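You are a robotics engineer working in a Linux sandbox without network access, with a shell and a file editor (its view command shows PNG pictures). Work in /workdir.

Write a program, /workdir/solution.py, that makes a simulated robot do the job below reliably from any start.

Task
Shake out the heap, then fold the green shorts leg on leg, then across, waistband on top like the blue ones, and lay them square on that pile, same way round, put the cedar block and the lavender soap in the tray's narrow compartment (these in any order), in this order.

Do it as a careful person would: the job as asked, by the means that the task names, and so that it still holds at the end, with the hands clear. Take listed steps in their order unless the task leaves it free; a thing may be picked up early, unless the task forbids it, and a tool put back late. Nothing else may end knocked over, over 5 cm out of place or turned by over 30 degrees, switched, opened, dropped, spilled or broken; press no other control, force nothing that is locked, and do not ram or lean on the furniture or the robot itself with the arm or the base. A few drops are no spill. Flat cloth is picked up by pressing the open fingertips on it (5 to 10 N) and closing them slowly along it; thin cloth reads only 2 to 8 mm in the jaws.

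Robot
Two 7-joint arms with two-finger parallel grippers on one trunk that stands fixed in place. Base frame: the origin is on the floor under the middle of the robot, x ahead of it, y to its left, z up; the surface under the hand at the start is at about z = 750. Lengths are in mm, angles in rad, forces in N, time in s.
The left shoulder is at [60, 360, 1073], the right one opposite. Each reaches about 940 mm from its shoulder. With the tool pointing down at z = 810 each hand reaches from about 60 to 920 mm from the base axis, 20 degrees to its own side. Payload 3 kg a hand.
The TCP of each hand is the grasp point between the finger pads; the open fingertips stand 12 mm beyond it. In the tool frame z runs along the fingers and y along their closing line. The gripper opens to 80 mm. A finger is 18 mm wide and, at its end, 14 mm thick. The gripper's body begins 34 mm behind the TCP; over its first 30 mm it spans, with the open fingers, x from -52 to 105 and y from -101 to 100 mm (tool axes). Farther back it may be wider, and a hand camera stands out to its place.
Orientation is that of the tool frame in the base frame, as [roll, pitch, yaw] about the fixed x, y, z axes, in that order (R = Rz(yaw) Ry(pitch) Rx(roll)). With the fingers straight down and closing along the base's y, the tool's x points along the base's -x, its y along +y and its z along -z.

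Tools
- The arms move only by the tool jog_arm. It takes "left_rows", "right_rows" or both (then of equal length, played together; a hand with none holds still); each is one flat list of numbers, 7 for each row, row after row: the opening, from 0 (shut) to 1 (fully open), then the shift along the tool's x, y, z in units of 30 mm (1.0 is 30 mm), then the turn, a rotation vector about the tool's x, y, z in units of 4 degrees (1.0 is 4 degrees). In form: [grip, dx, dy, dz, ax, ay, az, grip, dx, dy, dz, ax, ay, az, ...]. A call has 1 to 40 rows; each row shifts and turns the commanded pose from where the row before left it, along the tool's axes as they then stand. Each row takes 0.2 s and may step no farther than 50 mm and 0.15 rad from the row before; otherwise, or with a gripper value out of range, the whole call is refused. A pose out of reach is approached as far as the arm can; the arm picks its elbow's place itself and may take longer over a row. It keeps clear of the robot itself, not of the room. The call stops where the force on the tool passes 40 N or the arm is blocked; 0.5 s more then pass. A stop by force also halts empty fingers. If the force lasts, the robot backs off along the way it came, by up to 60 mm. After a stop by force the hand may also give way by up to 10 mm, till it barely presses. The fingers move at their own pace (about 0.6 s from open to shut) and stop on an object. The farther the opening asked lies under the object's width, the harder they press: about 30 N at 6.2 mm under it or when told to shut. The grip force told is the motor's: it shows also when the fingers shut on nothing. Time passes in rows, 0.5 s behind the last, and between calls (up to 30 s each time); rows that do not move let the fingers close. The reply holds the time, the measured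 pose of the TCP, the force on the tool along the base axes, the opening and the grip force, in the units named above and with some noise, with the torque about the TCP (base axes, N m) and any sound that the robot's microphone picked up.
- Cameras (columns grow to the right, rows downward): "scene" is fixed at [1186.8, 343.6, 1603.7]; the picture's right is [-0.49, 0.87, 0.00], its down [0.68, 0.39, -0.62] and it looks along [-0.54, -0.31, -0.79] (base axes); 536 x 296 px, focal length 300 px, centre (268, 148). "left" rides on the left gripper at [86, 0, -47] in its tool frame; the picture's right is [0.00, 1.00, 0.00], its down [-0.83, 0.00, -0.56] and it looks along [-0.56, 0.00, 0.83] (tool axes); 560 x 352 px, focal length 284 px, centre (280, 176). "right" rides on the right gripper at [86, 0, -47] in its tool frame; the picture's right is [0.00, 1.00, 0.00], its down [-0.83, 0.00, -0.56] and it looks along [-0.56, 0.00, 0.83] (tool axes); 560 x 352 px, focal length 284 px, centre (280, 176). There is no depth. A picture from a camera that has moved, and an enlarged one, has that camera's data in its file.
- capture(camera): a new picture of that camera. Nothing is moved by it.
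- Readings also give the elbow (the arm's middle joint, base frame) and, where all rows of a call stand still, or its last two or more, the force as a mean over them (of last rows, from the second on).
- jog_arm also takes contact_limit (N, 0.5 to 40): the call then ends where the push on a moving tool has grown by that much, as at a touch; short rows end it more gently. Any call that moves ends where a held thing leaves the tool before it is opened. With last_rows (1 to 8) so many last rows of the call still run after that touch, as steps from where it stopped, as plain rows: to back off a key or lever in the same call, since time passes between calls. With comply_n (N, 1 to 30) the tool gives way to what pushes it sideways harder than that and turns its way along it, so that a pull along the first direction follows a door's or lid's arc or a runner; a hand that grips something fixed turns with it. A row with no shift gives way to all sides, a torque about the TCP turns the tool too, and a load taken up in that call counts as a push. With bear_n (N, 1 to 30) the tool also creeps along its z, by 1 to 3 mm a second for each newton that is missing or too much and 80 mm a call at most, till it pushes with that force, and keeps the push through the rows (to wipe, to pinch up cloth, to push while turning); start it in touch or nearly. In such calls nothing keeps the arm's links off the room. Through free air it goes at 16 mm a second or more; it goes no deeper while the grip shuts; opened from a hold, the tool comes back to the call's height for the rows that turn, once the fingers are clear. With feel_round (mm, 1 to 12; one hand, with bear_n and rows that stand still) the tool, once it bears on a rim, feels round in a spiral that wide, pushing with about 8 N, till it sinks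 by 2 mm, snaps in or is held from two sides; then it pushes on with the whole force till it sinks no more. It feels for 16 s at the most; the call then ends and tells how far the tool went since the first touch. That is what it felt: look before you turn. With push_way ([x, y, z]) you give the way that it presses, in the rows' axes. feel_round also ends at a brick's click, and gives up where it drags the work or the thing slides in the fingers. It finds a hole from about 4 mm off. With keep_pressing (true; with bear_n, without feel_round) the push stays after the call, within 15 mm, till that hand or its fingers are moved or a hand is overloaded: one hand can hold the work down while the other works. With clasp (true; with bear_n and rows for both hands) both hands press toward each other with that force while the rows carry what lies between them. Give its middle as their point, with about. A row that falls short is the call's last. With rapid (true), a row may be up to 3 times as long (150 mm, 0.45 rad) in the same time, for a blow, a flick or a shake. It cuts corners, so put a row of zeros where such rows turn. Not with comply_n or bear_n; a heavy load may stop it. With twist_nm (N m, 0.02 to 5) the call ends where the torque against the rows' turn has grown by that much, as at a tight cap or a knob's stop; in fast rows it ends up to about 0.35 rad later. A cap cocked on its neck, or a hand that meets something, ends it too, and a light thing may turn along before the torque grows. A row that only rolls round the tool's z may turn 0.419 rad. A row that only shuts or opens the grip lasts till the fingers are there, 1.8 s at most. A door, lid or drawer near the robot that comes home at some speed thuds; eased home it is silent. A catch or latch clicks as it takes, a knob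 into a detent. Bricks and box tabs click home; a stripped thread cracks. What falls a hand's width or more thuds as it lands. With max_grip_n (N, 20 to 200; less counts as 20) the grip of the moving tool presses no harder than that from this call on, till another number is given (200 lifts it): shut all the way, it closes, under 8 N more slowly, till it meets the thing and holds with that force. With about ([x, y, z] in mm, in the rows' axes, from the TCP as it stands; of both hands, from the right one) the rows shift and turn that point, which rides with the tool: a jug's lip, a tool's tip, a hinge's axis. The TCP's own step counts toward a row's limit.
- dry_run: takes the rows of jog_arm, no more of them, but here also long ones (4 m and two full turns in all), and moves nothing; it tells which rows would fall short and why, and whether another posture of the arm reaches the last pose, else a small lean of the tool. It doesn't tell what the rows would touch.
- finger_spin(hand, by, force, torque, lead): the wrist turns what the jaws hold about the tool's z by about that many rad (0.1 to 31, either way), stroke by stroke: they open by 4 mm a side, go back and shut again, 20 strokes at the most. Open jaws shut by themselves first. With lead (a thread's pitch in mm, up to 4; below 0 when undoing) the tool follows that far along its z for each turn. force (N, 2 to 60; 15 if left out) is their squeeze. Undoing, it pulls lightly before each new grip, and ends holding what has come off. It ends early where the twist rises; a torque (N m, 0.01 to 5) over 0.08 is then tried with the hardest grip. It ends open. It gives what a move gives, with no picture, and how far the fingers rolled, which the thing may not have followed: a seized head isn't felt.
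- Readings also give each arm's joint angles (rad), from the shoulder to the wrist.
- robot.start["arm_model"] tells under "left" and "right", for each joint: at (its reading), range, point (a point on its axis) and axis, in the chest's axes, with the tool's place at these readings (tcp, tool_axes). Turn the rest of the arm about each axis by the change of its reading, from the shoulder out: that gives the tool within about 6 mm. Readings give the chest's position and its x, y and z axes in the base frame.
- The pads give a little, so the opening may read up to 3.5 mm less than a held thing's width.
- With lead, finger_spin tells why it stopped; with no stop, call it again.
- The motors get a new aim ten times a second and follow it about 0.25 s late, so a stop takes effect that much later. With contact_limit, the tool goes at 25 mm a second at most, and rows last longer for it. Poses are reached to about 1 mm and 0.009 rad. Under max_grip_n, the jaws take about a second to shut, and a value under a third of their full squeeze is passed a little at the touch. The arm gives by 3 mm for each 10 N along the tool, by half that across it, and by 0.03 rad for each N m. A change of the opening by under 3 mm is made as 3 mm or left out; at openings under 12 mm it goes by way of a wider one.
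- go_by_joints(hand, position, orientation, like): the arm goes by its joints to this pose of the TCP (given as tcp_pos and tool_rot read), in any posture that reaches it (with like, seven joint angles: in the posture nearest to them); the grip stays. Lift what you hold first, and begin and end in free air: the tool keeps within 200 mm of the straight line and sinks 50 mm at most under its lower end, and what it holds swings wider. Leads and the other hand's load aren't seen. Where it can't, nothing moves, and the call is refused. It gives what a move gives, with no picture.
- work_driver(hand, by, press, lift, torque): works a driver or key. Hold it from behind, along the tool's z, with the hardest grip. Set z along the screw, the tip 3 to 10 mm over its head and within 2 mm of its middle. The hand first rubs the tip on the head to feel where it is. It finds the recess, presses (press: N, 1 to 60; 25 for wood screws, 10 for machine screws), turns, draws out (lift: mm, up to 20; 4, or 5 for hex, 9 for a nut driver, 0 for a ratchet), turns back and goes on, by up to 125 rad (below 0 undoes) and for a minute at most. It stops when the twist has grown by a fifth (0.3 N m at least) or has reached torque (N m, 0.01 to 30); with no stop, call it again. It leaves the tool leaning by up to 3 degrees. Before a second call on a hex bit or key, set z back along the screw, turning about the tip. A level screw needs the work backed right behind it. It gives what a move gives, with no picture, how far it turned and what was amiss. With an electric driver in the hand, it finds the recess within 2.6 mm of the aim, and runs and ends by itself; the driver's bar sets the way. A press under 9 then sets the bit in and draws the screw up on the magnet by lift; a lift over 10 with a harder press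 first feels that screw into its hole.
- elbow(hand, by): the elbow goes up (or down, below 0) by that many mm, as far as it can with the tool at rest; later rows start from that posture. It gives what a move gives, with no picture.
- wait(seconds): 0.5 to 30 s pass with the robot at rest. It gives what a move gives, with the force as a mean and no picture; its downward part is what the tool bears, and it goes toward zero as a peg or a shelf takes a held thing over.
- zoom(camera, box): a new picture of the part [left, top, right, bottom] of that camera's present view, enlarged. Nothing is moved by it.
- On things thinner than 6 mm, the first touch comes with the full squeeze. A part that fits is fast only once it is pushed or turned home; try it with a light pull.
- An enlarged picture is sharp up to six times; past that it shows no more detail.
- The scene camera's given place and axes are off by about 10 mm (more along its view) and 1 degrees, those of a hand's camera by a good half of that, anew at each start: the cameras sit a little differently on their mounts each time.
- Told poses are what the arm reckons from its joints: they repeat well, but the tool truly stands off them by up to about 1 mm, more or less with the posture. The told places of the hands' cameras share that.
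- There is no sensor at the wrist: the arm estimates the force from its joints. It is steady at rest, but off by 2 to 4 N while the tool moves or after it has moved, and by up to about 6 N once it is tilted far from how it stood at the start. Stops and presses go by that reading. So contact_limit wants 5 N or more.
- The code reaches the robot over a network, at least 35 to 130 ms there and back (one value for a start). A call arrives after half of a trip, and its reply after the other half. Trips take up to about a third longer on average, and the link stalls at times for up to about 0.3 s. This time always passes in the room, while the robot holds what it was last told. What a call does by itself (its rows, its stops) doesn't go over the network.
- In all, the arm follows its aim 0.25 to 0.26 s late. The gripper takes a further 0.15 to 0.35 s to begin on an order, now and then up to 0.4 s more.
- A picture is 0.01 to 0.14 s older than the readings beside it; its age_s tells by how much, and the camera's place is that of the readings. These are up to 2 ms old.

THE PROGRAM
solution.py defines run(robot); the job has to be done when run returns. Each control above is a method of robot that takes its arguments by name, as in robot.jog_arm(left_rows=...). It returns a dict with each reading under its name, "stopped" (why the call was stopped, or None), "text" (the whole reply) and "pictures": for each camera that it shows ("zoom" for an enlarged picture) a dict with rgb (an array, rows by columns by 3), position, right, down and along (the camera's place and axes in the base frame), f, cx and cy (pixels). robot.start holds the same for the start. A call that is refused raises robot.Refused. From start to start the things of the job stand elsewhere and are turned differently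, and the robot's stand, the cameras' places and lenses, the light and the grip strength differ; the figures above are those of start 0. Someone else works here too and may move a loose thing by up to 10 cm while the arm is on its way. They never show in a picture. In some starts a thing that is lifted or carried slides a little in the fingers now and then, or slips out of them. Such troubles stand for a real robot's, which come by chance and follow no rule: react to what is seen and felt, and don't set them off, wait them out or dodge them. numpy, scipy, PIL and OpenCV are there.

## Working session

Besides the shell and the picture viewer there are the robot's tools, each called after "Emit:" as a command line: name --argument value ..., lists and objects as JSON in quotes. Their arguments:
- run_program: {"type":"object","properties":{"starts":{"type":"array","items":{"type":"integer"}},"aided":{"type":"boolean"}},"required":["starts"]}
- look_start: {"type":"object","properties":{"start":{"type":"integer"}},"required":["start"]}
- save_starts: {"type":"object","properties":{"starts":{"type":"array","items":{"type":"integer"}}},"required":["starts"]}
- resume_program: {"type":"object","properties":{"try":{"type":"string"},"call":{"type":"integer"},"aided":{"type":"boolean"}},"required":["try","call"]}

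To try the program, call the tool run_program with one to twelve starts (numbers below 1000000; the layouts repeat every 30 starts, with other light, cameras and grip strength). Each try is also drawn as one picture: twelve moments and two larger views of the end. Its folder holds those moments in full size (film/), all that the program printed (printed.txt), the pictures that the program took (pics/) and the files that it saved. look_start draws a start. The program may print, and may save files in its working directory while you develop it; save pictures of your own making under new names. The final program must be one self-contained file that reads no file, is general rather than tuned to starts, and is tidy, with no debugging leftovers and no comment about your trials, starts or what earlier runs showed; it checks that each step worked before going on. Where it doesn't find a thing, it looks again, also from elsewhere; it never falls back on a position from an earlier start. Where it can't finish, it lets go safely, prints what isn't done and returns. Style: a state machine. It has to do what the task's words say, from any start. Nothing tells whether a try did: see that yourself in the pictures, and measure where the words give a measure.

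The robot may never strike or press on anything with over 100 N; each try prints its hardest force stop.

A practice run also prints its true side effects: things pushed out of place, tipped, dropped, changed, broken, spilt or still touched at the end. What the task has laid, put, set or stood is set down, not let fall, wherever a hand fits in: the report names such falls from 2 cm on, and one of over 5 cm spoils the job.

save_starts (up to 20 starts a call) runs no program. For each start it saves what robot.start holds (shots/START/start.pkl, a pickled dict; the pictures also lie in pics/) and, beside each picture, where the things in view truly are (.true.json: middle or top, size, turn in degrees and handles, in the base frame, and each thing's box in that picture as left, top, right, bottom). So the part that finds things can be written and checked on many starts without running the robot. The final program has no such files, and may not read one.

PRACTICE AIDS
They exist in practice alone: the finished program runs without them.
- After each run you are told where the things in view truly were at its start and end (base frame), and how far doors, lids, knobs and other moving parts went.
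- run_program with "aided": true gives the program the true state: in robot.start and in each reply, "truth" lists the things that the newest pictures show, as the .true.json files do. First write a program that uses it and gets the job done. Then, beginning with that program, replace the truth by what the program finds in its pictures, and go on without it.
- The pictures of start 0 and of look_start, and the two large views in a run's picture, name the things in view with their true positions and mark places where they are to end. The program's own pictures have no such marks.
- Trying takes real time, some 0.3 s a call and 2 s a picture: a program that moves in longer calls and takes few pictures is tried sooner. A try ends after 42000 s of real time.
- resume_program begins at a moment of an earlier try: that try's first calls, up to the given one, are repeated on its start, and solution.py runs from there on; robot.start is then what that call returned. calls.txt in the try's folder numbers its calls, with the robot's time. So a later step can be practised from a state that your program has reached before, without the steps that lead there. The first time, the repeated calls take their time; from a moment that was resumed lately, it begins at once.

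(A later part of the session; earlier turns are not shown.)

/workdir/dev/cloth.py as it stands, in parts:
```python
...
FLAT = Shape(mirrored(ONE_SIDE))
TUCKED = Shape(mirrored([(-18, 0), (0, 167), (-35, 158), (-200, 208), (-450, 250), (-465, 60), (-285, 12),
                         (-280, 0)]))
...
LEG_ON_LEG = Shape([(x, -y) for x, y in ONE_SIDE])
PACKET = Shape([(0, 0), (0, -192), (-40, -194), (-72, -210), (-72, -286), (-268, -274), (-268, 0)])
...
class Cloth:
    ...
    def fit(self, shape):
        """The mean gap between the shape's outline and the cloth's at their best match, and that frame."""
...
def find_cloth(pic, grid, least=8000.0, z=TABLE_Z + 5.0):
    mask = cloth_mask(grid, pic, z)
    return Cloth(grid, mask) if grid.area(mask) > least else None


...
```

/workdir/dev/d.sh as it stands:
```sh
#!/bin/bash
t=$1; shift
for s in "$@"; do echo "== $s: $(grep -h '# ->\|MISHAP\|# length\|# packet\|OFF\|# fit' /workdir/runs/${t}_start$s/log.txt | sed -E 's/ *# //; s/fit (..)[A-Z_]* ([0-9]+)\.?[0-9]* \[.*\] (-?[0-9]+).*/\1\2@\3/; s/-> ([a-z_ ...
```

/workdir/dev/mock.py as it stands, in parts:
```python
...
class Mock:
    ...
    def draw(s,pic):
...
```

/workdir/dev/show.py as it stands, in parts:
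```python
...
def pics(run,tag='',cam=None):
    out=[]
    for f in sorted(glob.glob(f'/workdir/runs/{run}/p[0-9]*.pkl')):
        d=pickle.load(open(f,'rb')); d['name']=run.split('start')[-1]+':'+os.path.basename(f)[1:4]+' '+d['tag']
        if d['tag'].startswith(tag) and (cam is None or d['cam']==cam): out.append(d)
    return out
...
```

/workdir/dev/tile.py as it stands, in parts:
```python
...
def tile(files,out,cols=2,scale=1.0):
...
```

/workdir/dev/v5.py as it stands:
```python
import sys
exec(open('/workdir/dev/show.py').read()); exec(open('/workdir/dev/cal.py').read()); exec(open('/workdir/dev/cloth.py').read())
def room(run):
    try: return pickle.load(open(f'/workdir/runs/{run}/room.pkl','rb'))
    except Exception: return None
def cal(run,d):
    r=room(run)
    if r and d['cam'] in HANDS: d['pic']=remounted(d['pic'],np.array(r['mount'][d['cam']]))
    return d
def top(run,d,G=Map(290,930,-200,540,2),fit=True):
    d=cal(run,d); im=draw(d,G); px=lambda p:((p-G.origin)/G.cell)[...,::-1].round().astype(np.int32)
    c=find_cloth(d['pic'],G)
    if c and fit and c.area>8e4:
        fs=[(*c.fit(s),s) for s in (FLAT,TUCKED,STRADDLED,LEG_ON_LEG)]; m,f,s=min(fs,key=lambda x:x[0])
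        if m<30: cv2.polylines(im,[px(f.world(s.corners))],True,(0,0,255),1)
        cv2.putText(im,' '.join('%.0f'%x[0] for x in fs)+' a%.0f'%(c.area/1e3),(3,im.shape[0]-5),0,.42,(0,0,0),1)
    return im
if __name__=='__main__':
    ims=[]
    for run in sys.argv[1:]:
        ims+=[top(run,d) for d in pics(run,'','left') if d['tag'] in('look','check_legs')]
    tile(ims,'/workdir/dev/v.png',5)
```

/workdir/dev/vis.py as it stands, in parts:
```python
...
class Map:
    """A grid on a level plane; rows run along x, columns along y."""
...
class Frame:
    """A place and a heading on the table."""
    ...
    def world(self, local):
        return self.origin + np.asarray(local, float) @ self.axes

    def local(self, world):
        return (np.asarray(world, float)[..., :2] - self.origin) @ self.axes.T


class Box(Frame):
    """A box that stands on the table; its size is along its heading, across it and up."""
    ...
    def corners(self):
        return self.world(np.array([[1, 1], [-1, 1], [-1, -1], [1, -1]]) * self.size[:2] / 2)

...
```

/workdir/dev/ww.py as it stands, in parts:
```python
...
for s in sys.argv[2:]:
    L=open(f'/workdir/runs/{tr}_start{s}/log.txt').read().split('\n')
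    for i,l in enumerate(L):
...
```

View /workdir/runs/021_start9/film.png

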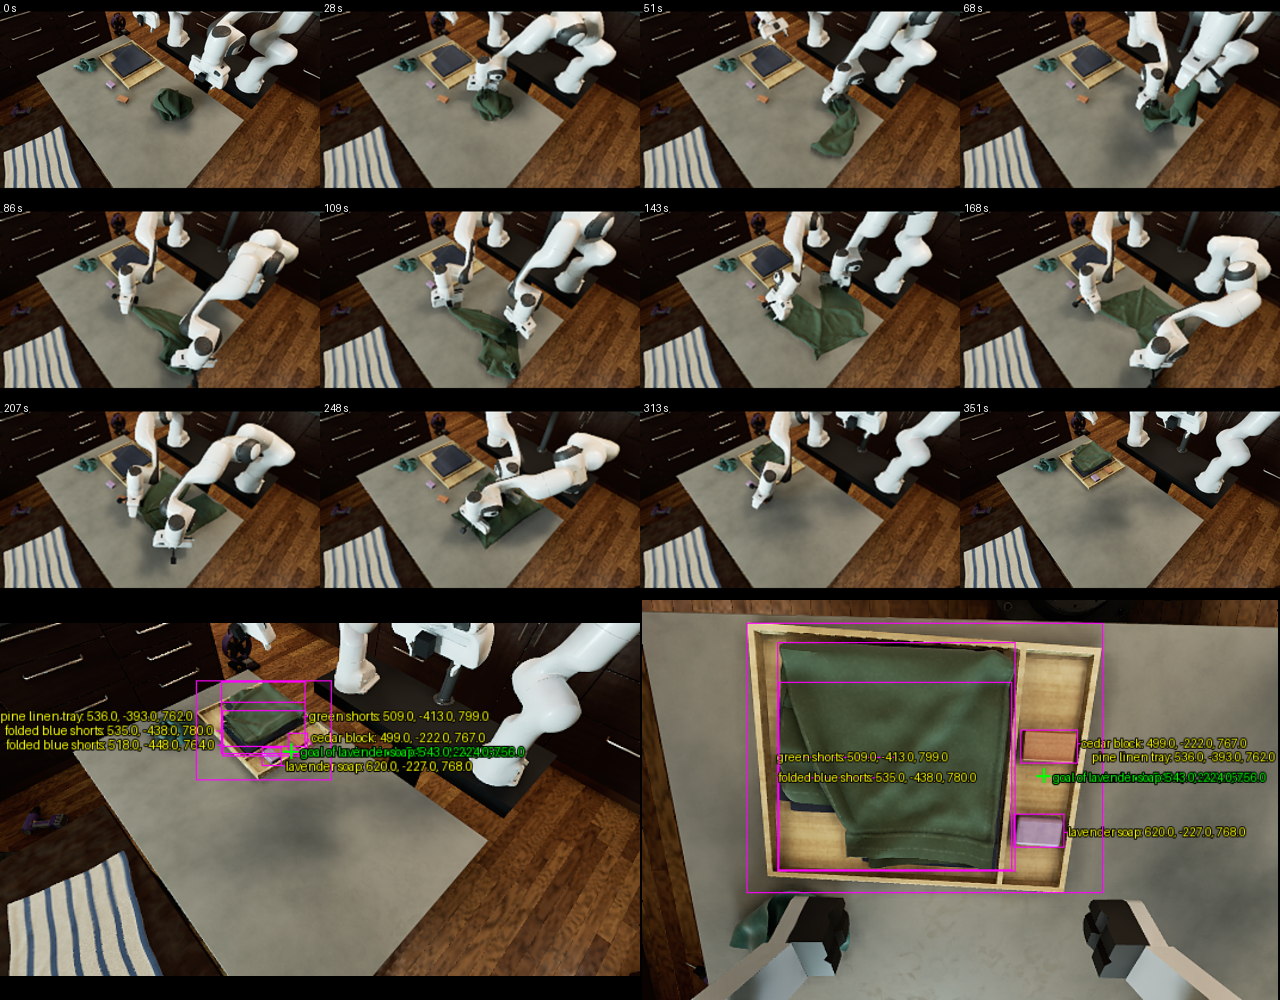

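```bash
cd /workdir && cat shots/0/pics/000_right.true.json | tr -d ' \n' | head -c 3000
```

```text
{"time_s":0.0,"things":[{"name":"greenshorts","centre":[586.0,105.0,781.0],"corners":[[692.0,53.0,800.0],[626.0,227.0,752.0],[456.0,164.0,761.0],[541.0,-20.0,758.0]],"top_z":861.0,"own_corners":[[633.0,90.0,751.0],[623.0,213.0,751.0],[514.0,226.0,755.0],[488.0,66.0,752.0]],"lies_open":0.19,"neck":[561.0,175.0,751.0],"box":[487,85,560,234]},{"name":"cedarblock","centre":[776.0,-199.0,761.0],"size":[70.0,40.0,22.0],"yaw":-108.0,"tilt":0,"foot_top_z":[750.0,772.0],"box":[302,234,352,267]},{"name":"tray'snarrowcompartment","top":[552.0,-178.0,756.0],"size":[86.0,324.0],"yaw":-92.0},{"name":"lavendersoap","centre":[777.0,-335.0,762.0],"size":[66.0,42.0,24.0],"yaw":-93.0,"tilt":0,"foot_top_z":[750.0,774.0],"box":[222,238,264,265]},{"name":"foldedblueshorts","centre":[545.0,-392.0,780.0],"size":[317.0,278.0,16.0],"yaw":-92.0,"tilt":0,"foot_top_z":[772.0,788.0],"box":[9,0,326,218]},{"name":"pinelinentray","centre":[545.0,-347.0,762.0],"size":[440.0,340.0,24.0],"yaw":-92.0,"tilt":0,"foot_top_z":[750.0,774.0],"box":[0,0,447,234]},{"name":"foldedblueshorts","centre":[528.0,-402.0,764.0],"size":[317.0,278.0,16.0],"yaw":-93.0,"tilt":0,"foot_top_z":[753.0,774.0]}]}
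```

```bash
cd /workdir && cat > dev/v11.py <<'E'
exec(open('/workdir/dev/v5.py').read().split("if __name__")[0])
ims=[]
for run in ['021_start9','021_start3']:
    r=room(run)
    for d in pics(run):
        if d['tag']=='fold_across' and d['cam']=='right':
            x,y=r['tray'][:2]; G=Map(x-190,x+190,y-240,y+150,0.5); d=cal(run,d); im=draw(d,G,786)
            im=np.clip(255*(im/255.)**.5,0,255).astype(np.uint8)
            px=lambda p:((np.array(p)-G.origin)/G.cell)[...,::-1].round().astype(np.int32); f=Frame(r['pile'][:2],r['pile'][2])
            cv2.polylines(im,[px(f.world(PACKET.corners))],True,(0,0,255),1)
            for t,c in zip([t for t in d['truth'] if 'blue' in t['name']],[(0,255,0),(255,0,255)]):
                cv2.polylines(im,[px(Box(t['centre'][:2],t['yaw'],t['size']).corners())],True,c,1)
            ims.append(im); print(r['pile'],r['tray']); break
cv2.imwrite('/workdir/dev/v.png',np.hstack(ims))
E
python3 dev/v11.py
```

```text
[671.7, -287.6, -2.53] [536.2, -392.6, -2.5]
[681.2, -239.3, -0.64] [550.2, -349.3, -0.07]
```

View /workdir/dev/v.png

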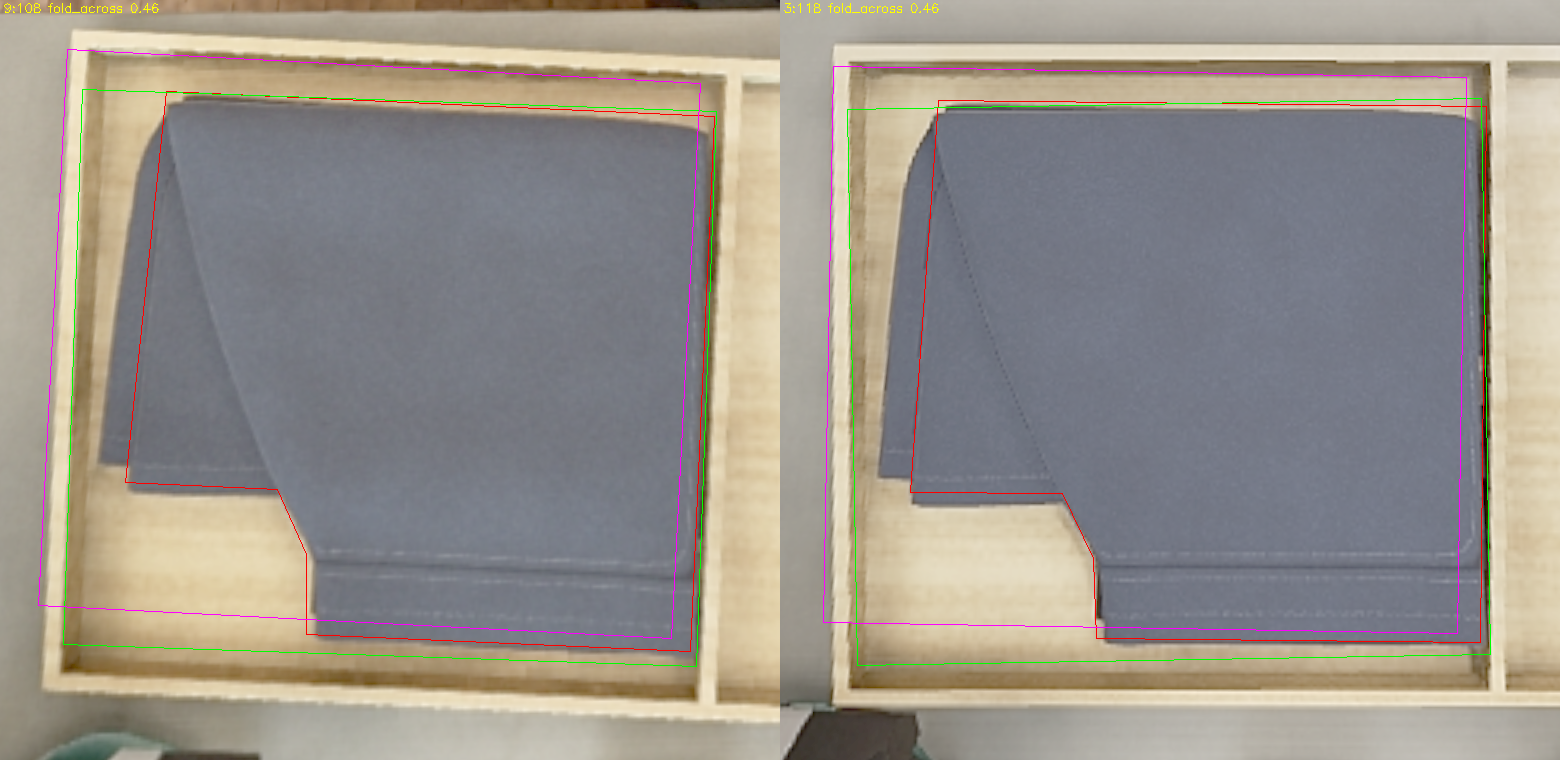

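```bash
cd /workdir && grep -n "take_block\|put_block\|put_back\|carry\|MISHAP" runs/021_start15/log.txt | sed -E 's/\| [0-9 /-]+ 0\.[0-9]+ [0-9.]+//' | cut -c1-420 | head -40; echo; grep -B4 -A3 "MISHAP shake_out" runs/021_start6/log.txt | cut -c1-400
```

```text
206:  # carry cedar block [ 787.8 -135.4] 60.78 {'take': Way([ 788. -135.  767.],151,[ 17. -10.],1.0), 'put': Way([ 494. -171.  773.],89,[ -0. -20.],None), 'width': np.float64(70.0)}
207:[158 372.7s 4107r] take_block L(455 188 1261) g80.0 f(-1 -2 -2) R(786 -137 861) g80.0 f(-0 -0 -1)  
208:[159] capture right take_block
209:  # carry cedar block [ 790.2 -136.5] 59.56 {'take': Way([ 790. -136.  767.],150,[ 17. -10.],1.0), 'put': Way([ 494. -171.  773.],89,[ -0. -20.],None), 'width': np.float64(70.0)}
210:[160 374.4s 4109r] take_block L(455 188 1262) g80.0 f(-2 -1 -1) R(788 -138 796) g80.0 f(1 -0 -0)  
211:[161 376.6s 4111r] take_block L(455 188 1261) g80.0 f(-2 0 -1) R(788 -138 765) g80.0 f(0 -0 1)  stopped in row 7 (right hand): the force on the tool changed by as much as was asked; the commanded pose now lies on the row's line, as far along as the tool got
212:[162 378.6s 4113r] take_block L(455 188 1261) g80.0 f(-2 0 -1) R(788 -138 765) g70.1 f(-0 -0 1)  
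213:[163 381.3s 4118r] put_block L(455 188 1262) g80.0 f(-0 -0 -1) R(633 -102 814) g0.0 f(-0 0 -0)  stopped in row 10 (right hand): the held thing left the tool; the commanded pose is now the measured one
214:  # MISHAP put_block a move was stopped
216:[164 382.6s 4119r] put_back L(455 188 1261) g80.0 f(-1 -0 -2) R(633 -102 815) g79.8 f(-0 -0 -1)  
217:[165 383.9s 4121r] put_back L(455 188 1261) g80.0 f(-0 -2 -3) R(632 -102 885) g79.8 f(1 1 -1)  
220:  # carry cedar block [ 701.6 -105. ] 194.58 {'take': Way([ 702. -105.  767.],-75,[-5. 19.],1.0), 'put': Way([ 494. -171.  773.],89,[ -0. -20.],None), 'width': np.float64(70.0)}
221:[168 388.1s 4125r] take_block L(455 188 1261) g80.0 f(0 0 -3) R(702 -105 868) g79.8 f(0 -1 1)  
222:[169] capture right take_block
223:  # carry cedar block [ 702.9 -109.7] 18.24 {'take': Way([ 703. -110.  767.],208,[18.  9.],0.8), 'put': Way([ 494. -180.  773.],89,[ -0. -20.],None), 'width': np.float64(40.0)}
224:[170 396.8s 4133r] take_block L(455 188 1261) g80.0 f(1 -1 -2) R(703 -109 801) g63.8 f(0 0 0)  
225:[171 398.9s 4136r] take_block L(455 188 1261) g80.0 f(0 -0 -2) R(703 -109 769) g63.8 f(-0 -0 4)  
226:[172 400.8s 4145r] take_block L(455 188 1261) g80.0 f(0 1 -2) R(704 -110 770) g40.8 f(2 -1 4)  
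227:[173 405.9s 4157r] put_block L(455 188 1261) g80.0 f(-0 -3 0) R(493 -181 815) g40.6 f(1 1 -1)  
228:[174 406.9s 4158r] put_block L(455 188 1261) g80.0 f(-1 -0 -1) R(493 -181 801) g40.6 f(2 -0 0)  
229:[175 409.6s 4162r] put_block L(455 188 1261) g80.0 f(-1 -0 -1) R(493 -181 770) g40.6 f(1 -0 0)  stopped in row 9 (right hand): the force on the tool changed by as much as was asked; the commanded pose now lies on the row's line, as far along as the tool got
230:[176 410.9s 4165r] put_block L(455 188 1261) g80.0 f(-1 -0 -1) R(493 -181 770) g63.7 f(1 0 0)  
231:[177 412.1s 4167r] put_block L(455 188 1261) g80.0 f(-0 1 -0) R(494 -181 874) g63.7 f(2 0 -2)  
232:[178] capture right put_block
236:  # carry lavender soap [ 773.7 -323.6] 71.8 {'take': Way([ 774. -324.  767.],162,[19. -6.],1.0), 'put': Way([ 614. -173.  773.],89,[ -0. -20.],None), 'width': np.float64(66.0)}
237:[181 416.0s 4171r] take_block L(456 188 1261) g80.0 f(0 -0 -1) R(774 -324 868) g79.7 f(-0 0 -0)  
238:[182] capture right take_block
239:  # carry lavender soap [ 777.6 -328.7] 73.05 {'take': Way([ 778. -329.  767.],163,[19. -6.],1.0), 'put': Way([ 614. -173.  773.],89,[ -0. -20.],None), 'width': np.float64(66.0)}
240:[183 417.7s 4173r] take_block L(455 189 1261) g80.0 f(-0 -0 -1) R(778 -329 802) g79.7 f(-0 -1 -1)  
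241:[184 419.6s 4175r] take_block L(455 189 1261) g80.0 f(1 -0 1) R(778 -329 767) g79.7 f(-0 -0 -0)  
242:[185 421.6s 4177r] take_block L(455 189 1261) g80.0 f(1 -0 1) R(778 -329 767) g65.9 f(-0 -0 0)  
243:[186 426.8s 4185r] put_block L(455 189 1261) g80.0 f(-1 -0 -3) R(613 -172 815) g65.9 f(2 1 -1)  
244:[187 427.8s 4186r] put_block L(455 189 1261) g80.0 f(-2 -1 -1) R(614 -173 801) g65.9 f(0 -0 0)  
245:[188 430.4s 4191r] put_block L(455 189 1261) g80.0 f(-1 -2 -4) R(614 -172 773) g65.9 f(0 0 1)  stopped in row 9 (right hand): the force on the tool changed by as much as was asked; the commanded pose now lies on the row's line, as far along as the tool got
246:[189 431.7s 4193r] put_block L(455 189 1261) g80.0 f(-1 -2 -4) R(614 -172 773) g80.0 f(0 0 1)  
247:[190 432.9s 4194r] put_block L(456 188 1261) g80.0 f(0 -0 -3) R(613 -174 872) g80.0 f(1 -1 -2)  
248:[191] capture right put_block

[23 42.9s 543r] change_hold L(509 197 835) g75.9 f(-0 1 1) R(479 -313 995) g80.0 f(-2 0 -3) | 727 391 757 / 518 160 763 / 429 203 766 / 630 355 753 / 486 319 774 0.3 812.0 
[24 44.1s 552r] change_hold L(509 196 773) g75.9 f(1 -1 1) R(479 -313 995) g80.0 f(-2 -0 -2) | 727 391 757 / 516 157 762 / 429 203 764 / 630 355 753 / 486 320 774 0.31 812.0 
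[25 52.8s 704r] change_hold L(511 197 767) g8.2 f(2 -1 7) R(479 -313 995) g80.0 f(-2 0 -2) | 727 391 757 / 526 175 767 / 413 210 762 / 627 348 752 / 479 321 775 0.3 814.0 
[26 54.1s 728r] shake_out L(508 166 972) g0.0 f(-0 1 -1) R(479 -313 995) g80.0 f(-1 1 -2) | 727 391 757 / 536 153 764 / 416 205 759 / 627 347 752 / 482 316 772 0.31 814.0 stopped in row 4 (left hand): the held thing left the tool; the commanded pose is now the measured one
  # MISHAP shake_out a move was stopped
[27 55.4s 736r] let_go L(508 166 980) g59.2 f(0 -1 -2) R(479 -313 1003) g60.0 f(-0 -1 -4) | 727 391 757 / 536 153 764 / 416 205 759 / 627 347 752 / 482 316 772 0.31 814.0 
[28 57.5s 738r] let_go L(520 430 1150) g59.2 f(0 -1 -0) R(520 -430 1149) g60.0 f(2 1 0) | 727 391 757 / 536 153 764 / 416 205 759 / 627 347 752 / 482 316 772 0.31 814.0 
[29 60.1s 740r] look L(453 190 1265) g80.0 f(0 -2 0) R(533 -340 1126) g80.0 f(2 -2 -2) | 727 391 757 / 536 153 764 / 416 205 759 / 627 347 752 / 482 316 772 0.31 814.0 
```

```bash
cd /workdir && dev/d.sh 021 6 3 16 | cut -c1-1800
```

```text
== 6: >lift_heap ; len543 MISHAP shake_out a move was stopped >lift_heap ; len549 len650 FL52@47 TU41@51 ST35@164 >hems; FL47@173 TU39@178 ST37@-77 >hems; FL53@-24 TU46@-53 ST41@170 >hems; FL49@160 TU36@153 ST31@164 >lift_heap ; len659 FL21@178 TU24@-178 ST8@179 >waist; 
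== 3: >lift_heap ; len451 len584 FL64@164 TU60@-50 ST53@159 >hems; MISHAP the corner is no longer there FL64@164 TU60@-49 ST53@159 >hems; MISHAP the corner is no longer there >lift_heap ; MISHAP lift_heap the cloth is not in the fingers >lift_heap ; len658 FL22@-178 TU27@-178 ST7@-178 >waist; FL16@-2 TU12@-3 >fold_legs ; LE6@92 >fold_across ; PA5@-0 packet [-273.7 -288.5] [ 2.1 -1.9] 69079.5 True 
== 16: >lift_heap ; len577 len681 MISHAP take_tail the cloth is not in the fingers >lift_heap ; len450 len667 FL25@176 TU22@177 ST7@177 >waist; FL11@0 TU16@0 >fold_legs ; LE16@98 >lift_heap ; len637 FL40@176 TU34@167 ST28@174 >hems; 
```

```bash
cd /workdir && for s in 0 3 6 9 11 13 15 16 17 18 19 20; do echo "== $s"; grep -h "stopped in\|OFF" runs/021_start$s/log.txt | grep -v "changed by as much" | sed -E 's/\| [0-9 /-]+ 0\.[0-9]+ [0-9.]+//' | cut -c1-300; done; grep -n "lay_on_pile" runs/021_start15/log.txt | cut -c1-130
```

```text
== 0
== 3
[14 20.3s 103r] lift_heap L(471 140 762) g16.4 f(1 3 2) R(534 -340 1126) g80.1 f(1 1 1)  stopped in row 6 (left hand): the force on the tool passed its limit at 40 N (the readings are from after the stop); the commanded pose is now the measured one
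== 6
[26 54.1s 728r] shake_out L(508 166 972) g0.0 f(-0 1 -1) R(479 -313 995) g80.0 f(-1 1 -2)  stopped in row 4 (left hand): the held thing left the tool; the commanded pose is now the measured one
[114 253.2s 3107r] lift_heap L(805 -51 766) g3.9 f(1 2 0) R(533 -339 1124) g80.0 f(2 0 1)  stopped in row 7 (left hand): the force on the tool passed its limit at 40 N (the readings are from after the stop); the commanded pose is now the measured one
== 9
== 11
== 13
== 15
[119 268.6s 2934r] take_corners L(411 391 762) g36.2 f(-2 -1 3) R(395 57 765) g37.1 f(1 0 1)  stopped in row 5 (left hand): the force on the tool passed its limit at 58 N (the readings are from after the stop); the commanded pose is now the measured one
[163 381.3s 4118r] put_block L(455 188 1262) g80.0 f(-0 -0 -1) R(633 -102 814) g0.0 f(-0 0 -0)  stopped in row 10 (right hand): the held thing left the tool; the commanded pose is now the measured one
== 16
== 17
== 18
== 19
== 20
195:[150 358.2s 3995r] lay_on_pile L(340 -264 1090) g6.7 f(-2 -2 -1) R(334 -488 1090) g6.2 f(0 0 -2) | 297 -503 907 / 339 -513 917
196:[151 360.6s 4036r] lay_on_pile L(416 -267 814) g7.8 f(3 1 12) R(411 -491 811) g7.0 f(6 1 10) | 539 -511 792 / 561 -524 815 / 6
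197:[152 363.2s 4081r] lay_on_pile L(416 -266 816) g29.8 f(-2 -2 1) R(411 -491 812) g30.6 f(2 -0 -1) | 539 -511 792 / 561 -526 813
198:[153 364.4s 4097r] lay_on_pile L(369 -264 842) g29.8 f(-4 -0 0) R(365 -489 842) g30.6 f(2 -0 -2) | 539 -511 792 / 561 -526 813
```

```bash
cd /workdir && grep -H "passed its limit" runs/*/log.txt | sed -E 's/\| [0-9 /-]+ 0\.[0-9]+ [0-9.]+//; s/runs\///; s/\/log.txt//; s/\(the readings.*//; s/the force on the tool passed its limit//' | cut -c1-220; sed -n '/^\[11[5-9] /p;/^\[120 /p' runs/021_start15/log.txt | cut -c1-220; grep -n "^ *119\|^ *118" runs/021_start15/calls.txt | cut -c1-600
```

```text
006_start0:[44 85.5s 2133r] WW L(443 73 785) g55.9 f(1 1 0) R(361 -94 786) g55.4 f(-0 1 1)  stops so far: 1, the hardest at 88 N stopped in row 3 (right hand):  at 88 N 
006_start14:[36 71.7s 1891r] WW L(613 -62 785) g55.8 f(-0 0 -0) R(402 -133 787) g55.8 f(0 -2 1)  stops so far: 1, the hardest at 122 N stopped in row 3 (right hand):  at 122 N 
006_start14:[38 84.0s 2383r] WW L(697 272 1240) g3.5 f(-0 -5 -2) R(674 9 1239) g2.7 f(0 2 0)  stops so far: 2, the hardest at 122 N stopped in row 13 (right hand):  at 46 N 
006_start14:[41 89.6s 2529r] WW L(820 315 1279) g3.5 f(-0 -10 -2) R(811 39 1275) g2.7 f(-0 13 -1)  stops so far: 3, the hardest at 122 N stopped in row 9 (right hand):  at 40 N 
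015_start6:[56 119.8s 2794r] spread L(796 278 781) g4.6 f(0 -5 3) R(798 98 787) g4.0 f(0 4 2)  stops so far: 1, the hardest at 132 N stopped in row 29 (right hand):  at 132 N 
019_start0:[103 228.3s 3620r] lift_heap L(520 249 763) g6.0 f(-0 -0 0) R(534 -340 1126) g79.6 f(0 1 -1)  stops so far: 1, the hardest at 40 N stopped in row 7 (left hand):  at 40 N 
019_start13:[15 22.0s 167r] let_go L(737 -19 763) g55.8 f(-1 -0 3) R(534 -340 1126) g60.1 f(1 -0 -0)  stops so far: 1, the hardest at 40 N stopped in row 1 (left hand):  at 40 N 
019_start15:[108 267.5s 4096r] lift_heap L(446 189 763) g37.4 f(-1 -0 -2) R(536 -336 1123) g80.0 f(2 -1 0)  stops so far: 1, the hardest at 40 N stopped in row 5 (left hand):  at 40 N 
021_start15:[119 268.6s 2934r] take_corners L(411 391 762) g36.2 f(-2 -1 3) R(395 57 765) g37.1 f(1 0 1)  stopped in row 5 (left hand):  at 58 N 
021_start3:[14 20.3s 103r] lift_heap L(471 140 762) g16.4 f(1 3 2) R(534 -340 1126) g80.1 f(1 1 1)  stopped in row 6 (left hand):  at 40 N 
021_start6:[114 253.2s 3107r] lift_heap L(805 -51 766) g3.9 f(1 2 0) R(533 -339 1124) g80.0 f(2 0 1)  stopped in row 7 (left hand):  at 40 N 
[117 265.0s 2888r] take_corners L(411 391 837) g75.8 f(0 -2 0) R(395 56 836) g75.7 f(1 -1 1) | 829 -68 773 / 847 450 783 / 394 413 759 / 382 37 771 / 372 222 756 0.66 784.0 
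[118 266.2s 2893r] take_corners L(410 390 774) g75.8 f(0 -0 -1) R(395 56 773) g75.7 f(1 0 -1) | 829 -68 773 / 847 450 783 / 394 413 759 / 382 37 771 / 372 222 756 0.66 784.0 
[119 268.6s 2934r] take_corners L(411 391 762) g36.2 f(-2 -1 3) R(395 57 765) g37.1 f(1 0 1) | 814 -79 773 / 848 449 783 / 393 402 756 / 379 42 772 / 376 216 753 0.64 784.0 stopped in row 5 (left hand): the force on the 
[120 270.9s 2978r] take_corners L(411 390 763) g3.0 f(-1 -0 -1) R(396 57 765) g4.2 f(0 1 3) | 796 -88 774 / 848 447 782 / 404 398 755 / 372 49 767 / 386 205 754 0.61 784.0 
118:118 266.2 s jog_arm
119:119 268.6 s jog_arm
```

```bash
cd /workdir && cat > dev/v12.py <<'E'
exec(open('/workdir/dev/v5.py').read().split("if __name__")[0])
# W-W lays with FLAT overlay
tr=sys.argv[1]; ims=[]
for s in sys.argv[2:]:
    run=f'{tr}_start{s}'; r=room(run); last=None
    for d in pics(run):
        if d['tag']=='look' and d['cam']=='left': last=d
        if d['tag']=='check_legs' and last is not None:
            G=Map(r['near']-20,r['near']+560,r['left']-680,r['left'],1.4); e=cal(run,last); im=draw(e,G); last=None
            im=np.clip(255*(im/255.)**.7,0,255).astype(np.uint8)
            px=lambda p:((p-G.origin)/G.cell)[...,::-1].round().astype(np.int32)
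            c=find_cloth(e['pic'],G); m,f=c.fit(FLAT); cv2.polylines(im,[px(f.world(FLAT.corners))],True,(0,0,255),1)
            cv2.putText(im,'%.0f a%.0f'%(m,c.area/1e3),(3,im.shape[0]-5),0,.5,(0,0,0),1); ims.append(im)
print(FLAT.area,TUCKED.area,LEG_ON_LEG.area)
tile(ims,'/workdir/dev/v.png',4)
E
python3 dev/v12.py 021 0 11 17 18 20 15 16 3 9 13 19; cat runs/*/log.txt | grep -oE " 0\.(8[5-9]|9[0-9]?) [0-9]+\.0" | awk '{print $1}' | sort | uniq -c
```

```text
214867.0 174889.0 107433.5
      8 0.86
      2 0.87
```

View /workdir/dev/v.png

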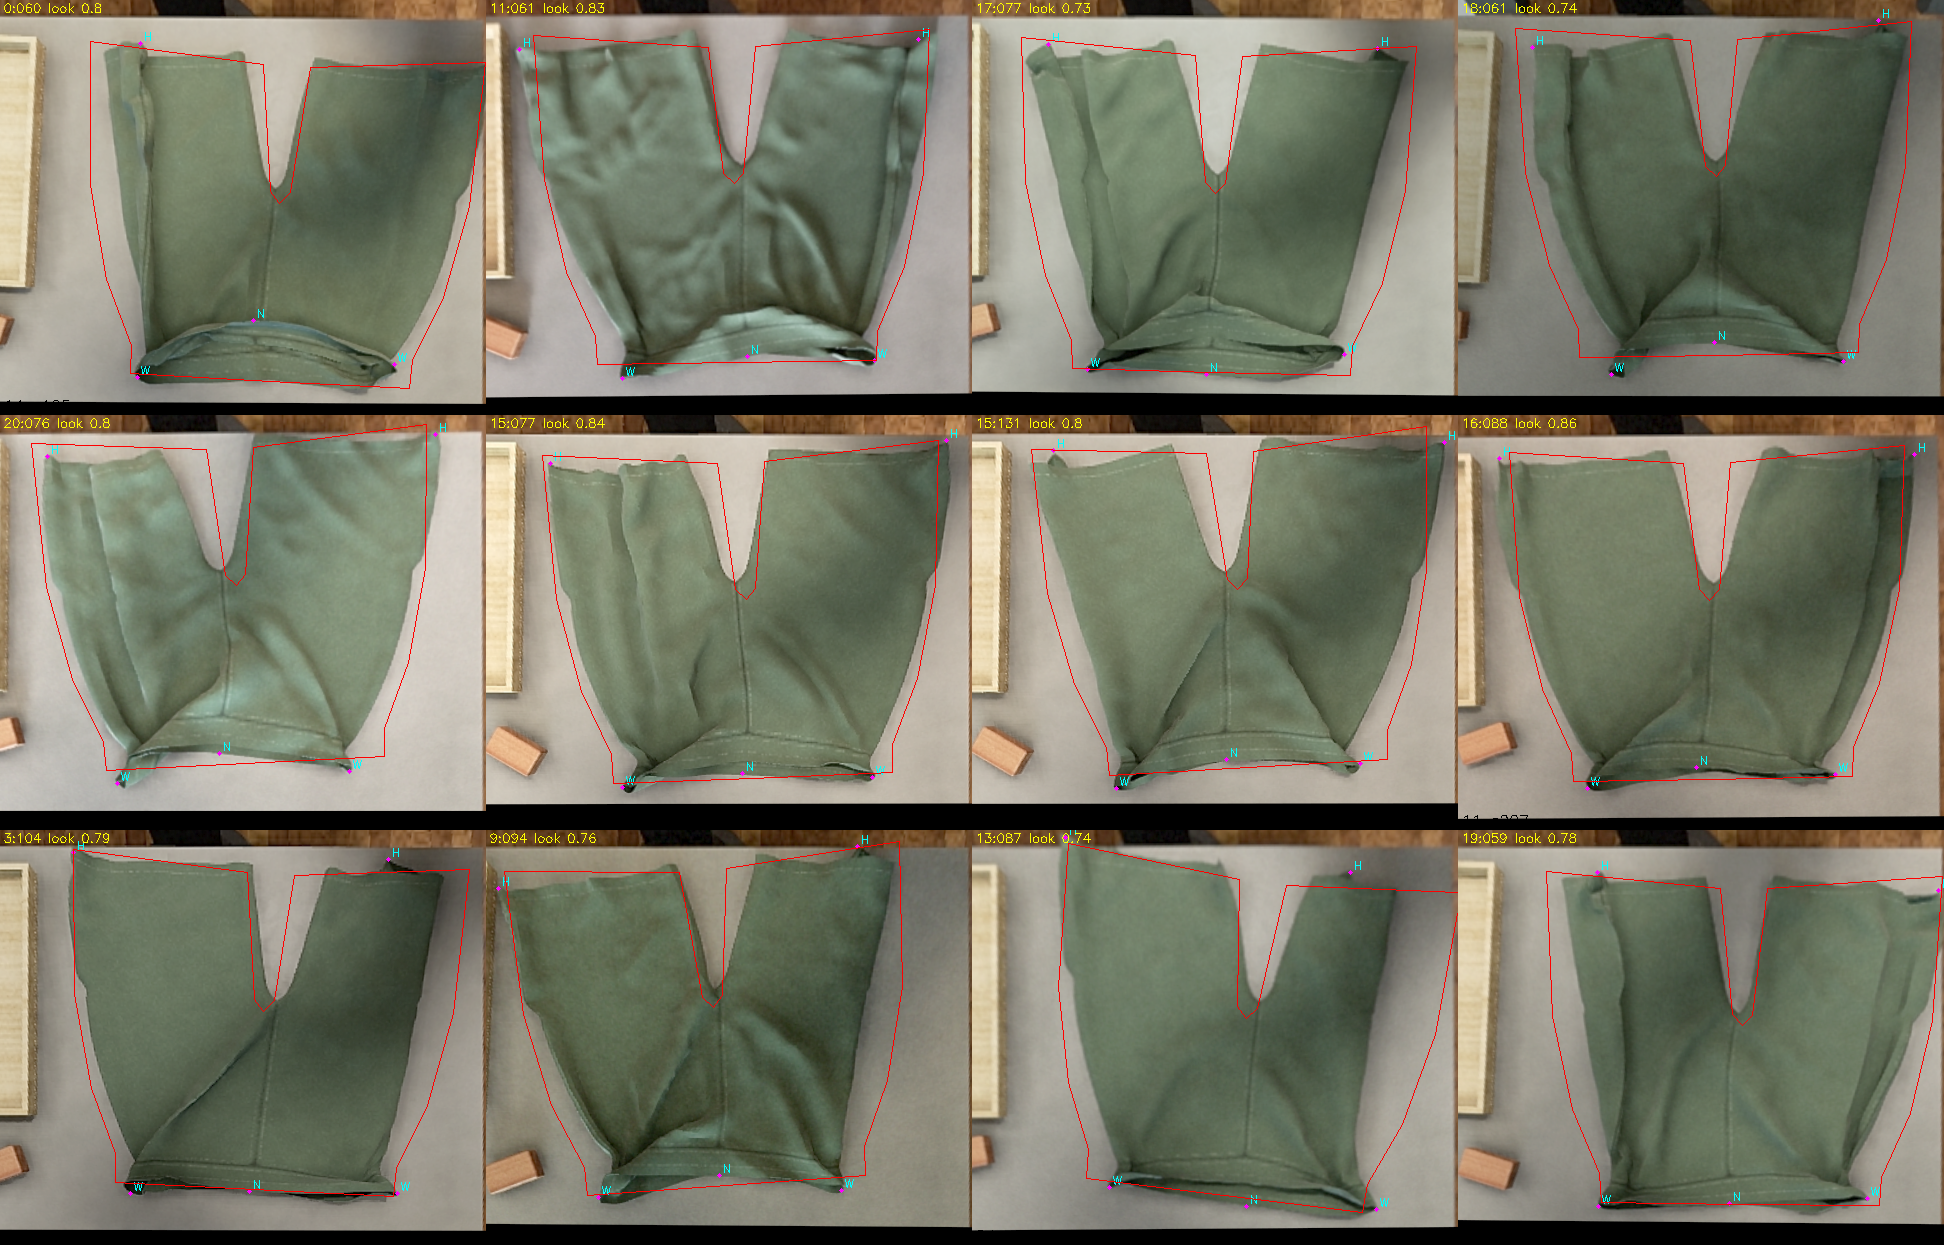

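```bash
cd /workdir && cat > dev/ll.py <<'E'
exec(open('/workdir/dev/v5.py').read().split("if __name__")[0])
import os
def tr(d): return [t for t in d['truth'] if t['name']=='green shorts'][0]
rows=[]
for run in sorted(os.listdir('/workdir/runs')):
    if run[:3] not in sys.argv[1:]: continue
    r=room(run); last=None
    if not r: continue
    ds=pics(run)
    for i,d in enumerate(ds):
        if d['tag']=='look' and d['cam']=='left': last=d
        if d['tag']=='check_legs' and last is not None:
            a=np.array(tr(last)['own_corners'])[:,:2]; b=np.array(tr(d)['own_corners'])[:,:2]; n=np.array(tr(d)['neck'])[:2]
            hu,hl=sorted((0,1),key=lambda k:a[k,1]); wu,wl=sorted((2,3),key=lambda k:a[k,1]); last=None
            G=Map(r['near']-60,r['near']+720,-200,r['left']+80,2); c=find_cloth(cal(run,d)['pic'],G); m,f=c.fit(LEG_ON_LEG)
            L=f.local(b); 
            s=f'{run:12s} fit{m:4.0f} a{c.area/1e3:4.0f} yaw{f.yaw:4.0f} Wup {L[wu].round()} Wlow {L[wl].round()} Hup {L[hu].round()} Hlow {L[hl].round()} N {f.local(n).round()} top {tr(d)["top_z"]}'
            nxt=[e for e in ds[i+1:] if e['tag'] in('check_pile','check_legs')][:1]
            if nxt and nxt[0]['tag']=='check_pile':
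                P=Frame(r['pile'][:2],r['pile'][2]); t=tr(nxt[0]); q=P.local(np.array(t['own_corners'])[:,:2])
                s+=f'\n{"":30s}pile Wup {q[wu].round()} Wlow {q[wl].round()} Hup {q[hu].round()} Hlow {q[hl].round()} N {P.local(np.array(t["neck"][:2])).round()} top {t["top_z"]}'
            print(s); rows.append([m,*L[wu],*L[wl],*L[hu],*L[hl]])
rows=np.array(rows); print(np.median(rows[rows[:,0]<10],0).round())
E
python3 dev/ll.py 019 021
```

```text
019_start1   fit  10 a  98 yaw  90 Wup [-52. -91.] Wlow [ -70. -127.] Hup [-453.  -53.] Hlow [-438. -272.] N [-40. -18.] top 820.0
019_start1   fit   7 a 110 yaw  91 Wup [  -1. -192.] Wlow [  -9. -153.] Hup [-435. -225.] Hlow [-440. -202.] N [ -5. -26.] top 793.0
                              pile Wup [  -4. -188.] Wlow [   1. -132.] Hup [-122. -270.] Hlow [ -92. -274.] N [ -5. -11.] top 839.0
019_start12  fit   6 a 116 yaw  90 Wup [  -0. -191.] Wlow [  -1. -151.] Hup [-461. -264.] Hlow [-448. -278.] N [  4. -17.] top 790.0
                              pile Wup [ -22. -206.] Wlow [ -35. -150.] Hup [-152. -271.] Hlow [-111. -290.] N [ -7. -43.] top 829.0
019_start14  fit   7 a 118 yaw  88 Wup [  -8. -206.] Wlow [ -10. -144.] Hup [-454. -271.] Hlow [-451. -281.] N [ -4. -27.] top 788.0
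                              pile Wup [ -22. -221.] Wlow [ -17. -155.] Hup [ -95. -268.] Hlow [ -78. -280.] N [-15. -40.] top 828.0
019_start15  fit   9 a 103 yaw  90 Wup [ -94. -184.] Wlow [  -1. -129.] Hup [-453. -261.] Hlow [-431. -253.] N [-54.  -5.] top 795.0
                              pile Wup [  16. -202.] Wlow [  30. -162.] Hup [-115. -260.] Hlow [-125. -291.] N [-43. -21.] top 837.0
019_start2   fit   5 a 109 yaw  88 Wup [  -1. -179.] Wlow [  -6. -168.] Hup [-465. -267.] Hlow [-465. -212.] N [-14.  -7.] top 797.0
                              pile Wup [  -6. -198.] Wlow [ -12. -200.] Hup [-104. -273.] Hlow [ -68. -262.] N [  1. -31.] top 834.0
019_start3   fit   7 a 110 yaw  90 Wup [ -12. -184.] Wlow [-120. -132.] Hup [-438. -248.] Hlow [-450. -204.] N [-48.  -4.] top 794.0
                              pile Wup [  11. -180.] Wlow [ -40. -173.] Hup [-126. -262.] Hlow [ -92. -263.] N [-53.  -5.] top 836.0
019_start5   fit   7 a 118 yaw  90 Wup [  -1. -194.] Wlow [   2. -157.] Hup [-472. -275.] Hlow [-452. -272.] N [  5. -19.] top 789.0
                              pile Wup [ -22. -205.] Wlow [ -11. -172.] Hup [ -83. -276.] Hlow [ -59. -263.] N [ -8. -33.] top 821.0
021_start0   fit   8 a 115 yaw  89 Wup [ -14. -178.] Wlow [-64. -96.] Hup [-441. -292.] Hlow [-459. -264.] N [-109.  -35.] top 800.0
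                              pile Wup [   3. -187.] Wlow [-17.  -8.] Hup [-121. -294.] Hlow [-43. -79.] N [-81. -25.] top 841.0
021_start11  fit   6 a 113 yaw  93 Wup [   1. -177.] Wlow [  -7. -181.] Hup [-470. -264.] Hlow [-437. -273.] N [-5. -6.] top 795.0
                              pile Wup [ -14. -189.] Wlow [ 28. -80.] Hup [-102. -262.] Hlow [-91. -37.] N [-19. -12.] top 830.0
021_start13  fit   6 a 106 yaw  90 Wup [ -10. -180.] Wlow [  -4. -182.] Hup [-480. -256.] Hlow [-426. -254.] N [  3. -22.] top 791.0
                              pile Wup [ -14. -192.] Wlow [  -6. -177.] Hup [-101. -267.] Hlow [ -68. -284.] N [  2. -22.] top 827.0
021_start15  fit  12 a 120 yaw  90 Wup [  -8. -162.] Wlow [  25. -144.] Hup [-467. -248.] Hlow [-335. -197.] N [-13.  18.] top 793.0
021_start15  fit   5 a 111 yaw  92 Wup [   0. -186.] Wlow [   2. -158.] Hup [-448. -272.] Hlow [-378. -222.] N [ -7. -19.] top 792.0
                              pile Wup [  -5. -182.] Wlow [   5. -156.] Hup [-122. -270.] Hlow [-100. -284.] N [-14. -10.] top 829.0
021_start16  fit  16 a 126 yaw  99 Wup [   9. -182.] Wlow [ -39. -117.] Hup [-386. -252.] Hlow [-484. -218.] N [ -1. -27.] top 793.0
021_start17  fit   5 a 115 yaw  91 Wup [  -1. -192.] Wlow [  -6. -148.] Hup [-462. -276.] Hlow [-410. -268.] N [  4. -12.] top 794.0
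                              pile Wup [ -19. -215.] Wlow [ 18. -85.] Hup [ -92. -295.] Hlow [-39. -82.] N [ -6. -32.] top 836.0
021_start18  fit   5 a 113 yaw  90 Wup [  -2. -191.] Wlow [   3. -170.] Hup [-429. -284.] Hlow [-460. -265.] N [ -5. -11.] top 797.0
                              pile Wup [  -6. -203.] Wlow [  15. -172.] Hup [-102. -268.] Hlow [ -67. -262.] N [ -4. -28.] top 820.0
021_start19  fit   6 a 115 yaw  88 Wup [  -7. -187.] Wlow [  -2. -159.] Hup [-450. -257.] Hlow [-431. -210.] N [ -8. -14.] top 801.0
                              pile Wup [ -15. -199.] Wlow [   8. -158.] Hup [-106. -289.] Hlow [ -87. -271.] N [-14. -27.] top 829.0
021_start20  fit   7 a 108 yaw  91 Wup [  -7. -199.] Wlow [  -0. -157.] Hup [-466. -221.] Hlow [-386. -271.] N [-17. -21.] top 788.0
                              pile Wup [ -15. -197.] Wlow [ 26. -21.] Hup [-102. -246.] Hlow [-65. -64.] N [-18. -15.] top 832.0
021_start3   fit   7 a 117 yaw  92 Wup [  -2. -181.] Wlow [  -2. -161.] Hup [-460. -275.] Hlow [-439. -233.] N [  6. -20.] top 805.0
                              pile Wup [ -18. -201.] Wlow [  -1. -182.] Hup [ -84. -277.] Hlow [ -51. -271.] N [-11. -40.] top 837.0
021_start9   fit   6 a 115 yaw  89 Wup [  -2. -191.] Wlow [   6. -163.] Hup [-458. -270.] Hlow [-458. -261.] N [ -4. -11.] top 789.0
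                              pile Wup [ -13. -202.] Wlow [   1. -178.] Hup [-122. -274.] Hlow [-101. -284.] N [ -9. -19.] top 828.0
[   6.   -2. -187.   -2. -157. -458. -267. -440. -261.]
```

```bash
cd /workdir && cat > dev/lp.py <<'E'
import re,glob,sys,numpy as np
for f in sorted(sum([glob.glob(f'/workdir/runs/{t}_*/log.txt') for t in sys.argv[1:]],[])):
    L=[l for l in open(f) if re.match(r'\[\d+ [\d.]+s',l) and (' fold_legs ' in l or ' check_legs ' in l)]
    def P(l):
        a=[np.array(x.split(),float) for x in re.findall(r'[LR]\(([^)]*)\)',l)]
        t=l.split('|')[1].split('/'); c=[np.array(x.split()[:3],float) for x in t[:5]]
        return a,c,re.findall(r' g([\d.]+)',l)
    i=0
    while i<len(L):
        if ' fold_legs ' in L[i] and (i==0 or ' check_legs ' in L[i-1]):
            seq=[]; j=i
            while j<len(L) and ' fold_legs ' in L[j]: seq.append(P(L[j])); j+=1
            if len(seq)>=10 and j<len(L):
                (l,r),c,_=seq[0]; u,w=sorted((2,3),key=lambda k:c[k][1]); hu,hl=sorted((0,1),key=lambda k:c[k][1]); e=P(L[j])[1]; hang=seq[7]
                print(f.split('/')[-2].ljust(12),'pinch-N %4.0f pinch-Wmid %4.0f Wspan %3.0f crotch-Hmid %4.0f'%(l[1]-c[4][1],l[1]-(c[2][1]+c[3][1])/2,abs(c[2][1]-c[3][1]),r[1]-(c[0][1]+c[1][1])/2),'gaps',seq[5][2],'hang dz W %4.0f H %4.0f'%(hang[1][w][2]-hang[1][u][2],hang[1][hl][2]-hang[1][hu][2]),'laid up-low W %4.0f H %4.0f'%(e[u][0]-e[w][0],e[hu][0]-e[hl][0]))
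            i=j
        i+=1
E
python3 dev/lp.py 019 021
```

```text
019_start1   pinch-N    6 pinch-Wmid  -52 Wspan 242 crotch-Hmid -103 gaps ['8.4', '8.4'] hang dz W  -55 H -201 laid up-low W  -36 H -219
019_start1   pinch-N    6 pinch-Wmid    1 Wspan 346 crotch-Hmid   12 gaps ['6.8', '4.9'] hang dz W   30 H    1 laid up-low W   39 H   23
019_start12  pinch-N   16 pinch-Wmid    6 Wspan 351 crotch-Hmid  -79 gaps ['4.8', '3.9'] hang dz W   11 H  -22 laid up-low W   40 H  -14
019_start14  pinch-N   18 pinch-Wmid   46 Wspan 295 crotch-Hmid   24 gaps ['5.5', '4.7'] hang dz W   66 H    5 laid up-low W   62 H  -11
019_start15  pinch-N    0 pinch-Wmid    4 Wspan 365 crotch-Hmid  -14 gaps ['8.5', '7.0'] hang dz W   31 H  -24 laid up-low W   55 H    7
019_start2   pinch-N    3 pinch-Wmid   -2 Wspan 331 crotch-Hmid    8 gaps ['7.0', '4.1'] hang dz W   18 H    2 laid up-low W   11 H   55
019_start3   pinch-N  -14 pinch-Wmid   -4 Wspan 371 crotch-Hmid   26 gaps ['4.7', '4.2'] hang dz W  -15 H  -20 laid up-low W   52 H   44
019_start5   pinch-N   11 pinch-Wmid    6 Wspan 347 crotch-Hmid   34 gaps ['5.5', '4.0'] hang dz W   16 H   36 laid up-low W   37 H    3
021_start0   pinch-N   20 pinch-Wmid    4 Wspan 341 crotch-Hmid  -56 gaps ['5.2', '4.7'] hang dz W   30 H   20 laid up-low W   83 H   28
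021_start11  pinch-N   -7 pinch-Wmid   -8 Wspan 343 crotch-Hmid   28 gaps ['5.8', '4.0'] hang dz W   -2 H  -16 laid up-low W   -4 H   -7
021_start13  pinch-N  -14 pinch-Wmid   -5 Wspan 364 crotch-Hmid   70 gaps ['6.1', '4.0'] hang dz W    3 H  -16 laid up-low W   -2 H    1
021_start15  pinch-N    2 pinch-Wmid   -6 Wspan 343 crotch-Hmid  -20 gaps ['5.6', '10.2'] hang dz W    7 H  -75 laid up-low W   18 H   51
021_start15  pinch-N    9 pinch-Wmid   -7 Wspan 334 crotch-Hmid  -41 gaps ['7.2', '4.3'] hang dz W   25 H   14 laid up-low W   28 H   52
021_start16  pinch-N   21 pinch-Wmid    1 Wspan 334 crotch-Hmid    2 gaps ['7.0', '2.3'] hang dz W   19 H   63 laid up-low W   56 H   18
021_start17  pinch-N   12 pinch-Wmid    0 Wspan 346 crotch-Hmid   -0 gaps ['3.6', '3.5'] hang dz W   34 H    4 laid up-low W   44 H    9
021_start18  pinch-N    8 pinch-Wmid  -10 Wspan 321 crotch-Hmid    9 gaps ['5.5', '5.2'] hang dz W   29 H   26 laid up-low W   21 H   19
021_start19  pinch-N    4 pinch-Wmid   -1 Wspan 360 crotch-Hmid  -44 gaps ['6.0', '11.6'] hang dz W   26 H    8 laid up-low W   28 H   46
021_start20  pinch-N   20 pinch-Wmid    0 Wspan 323 crotch-Hmid  -32 gaps ['5.5', '3.5'] hang dz W   25 H  -56 laid up-low W   42 H  -48
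021_start3   pinch-N   16 pinch-Wmid    0 Wspan 361 crotch-Hmid   65 gaps ['5.5', '3.6'] hang dz W   27 H   -7 laid up-low W   20 H   42
021_start9   pinch-N    4 pinch-Wmid   -1 Wspan 332 crotch-Hmid   54 gaps ['5.4', '4.5'] hang dz W   26 H   -9 laid up-low W   28 H    9
```

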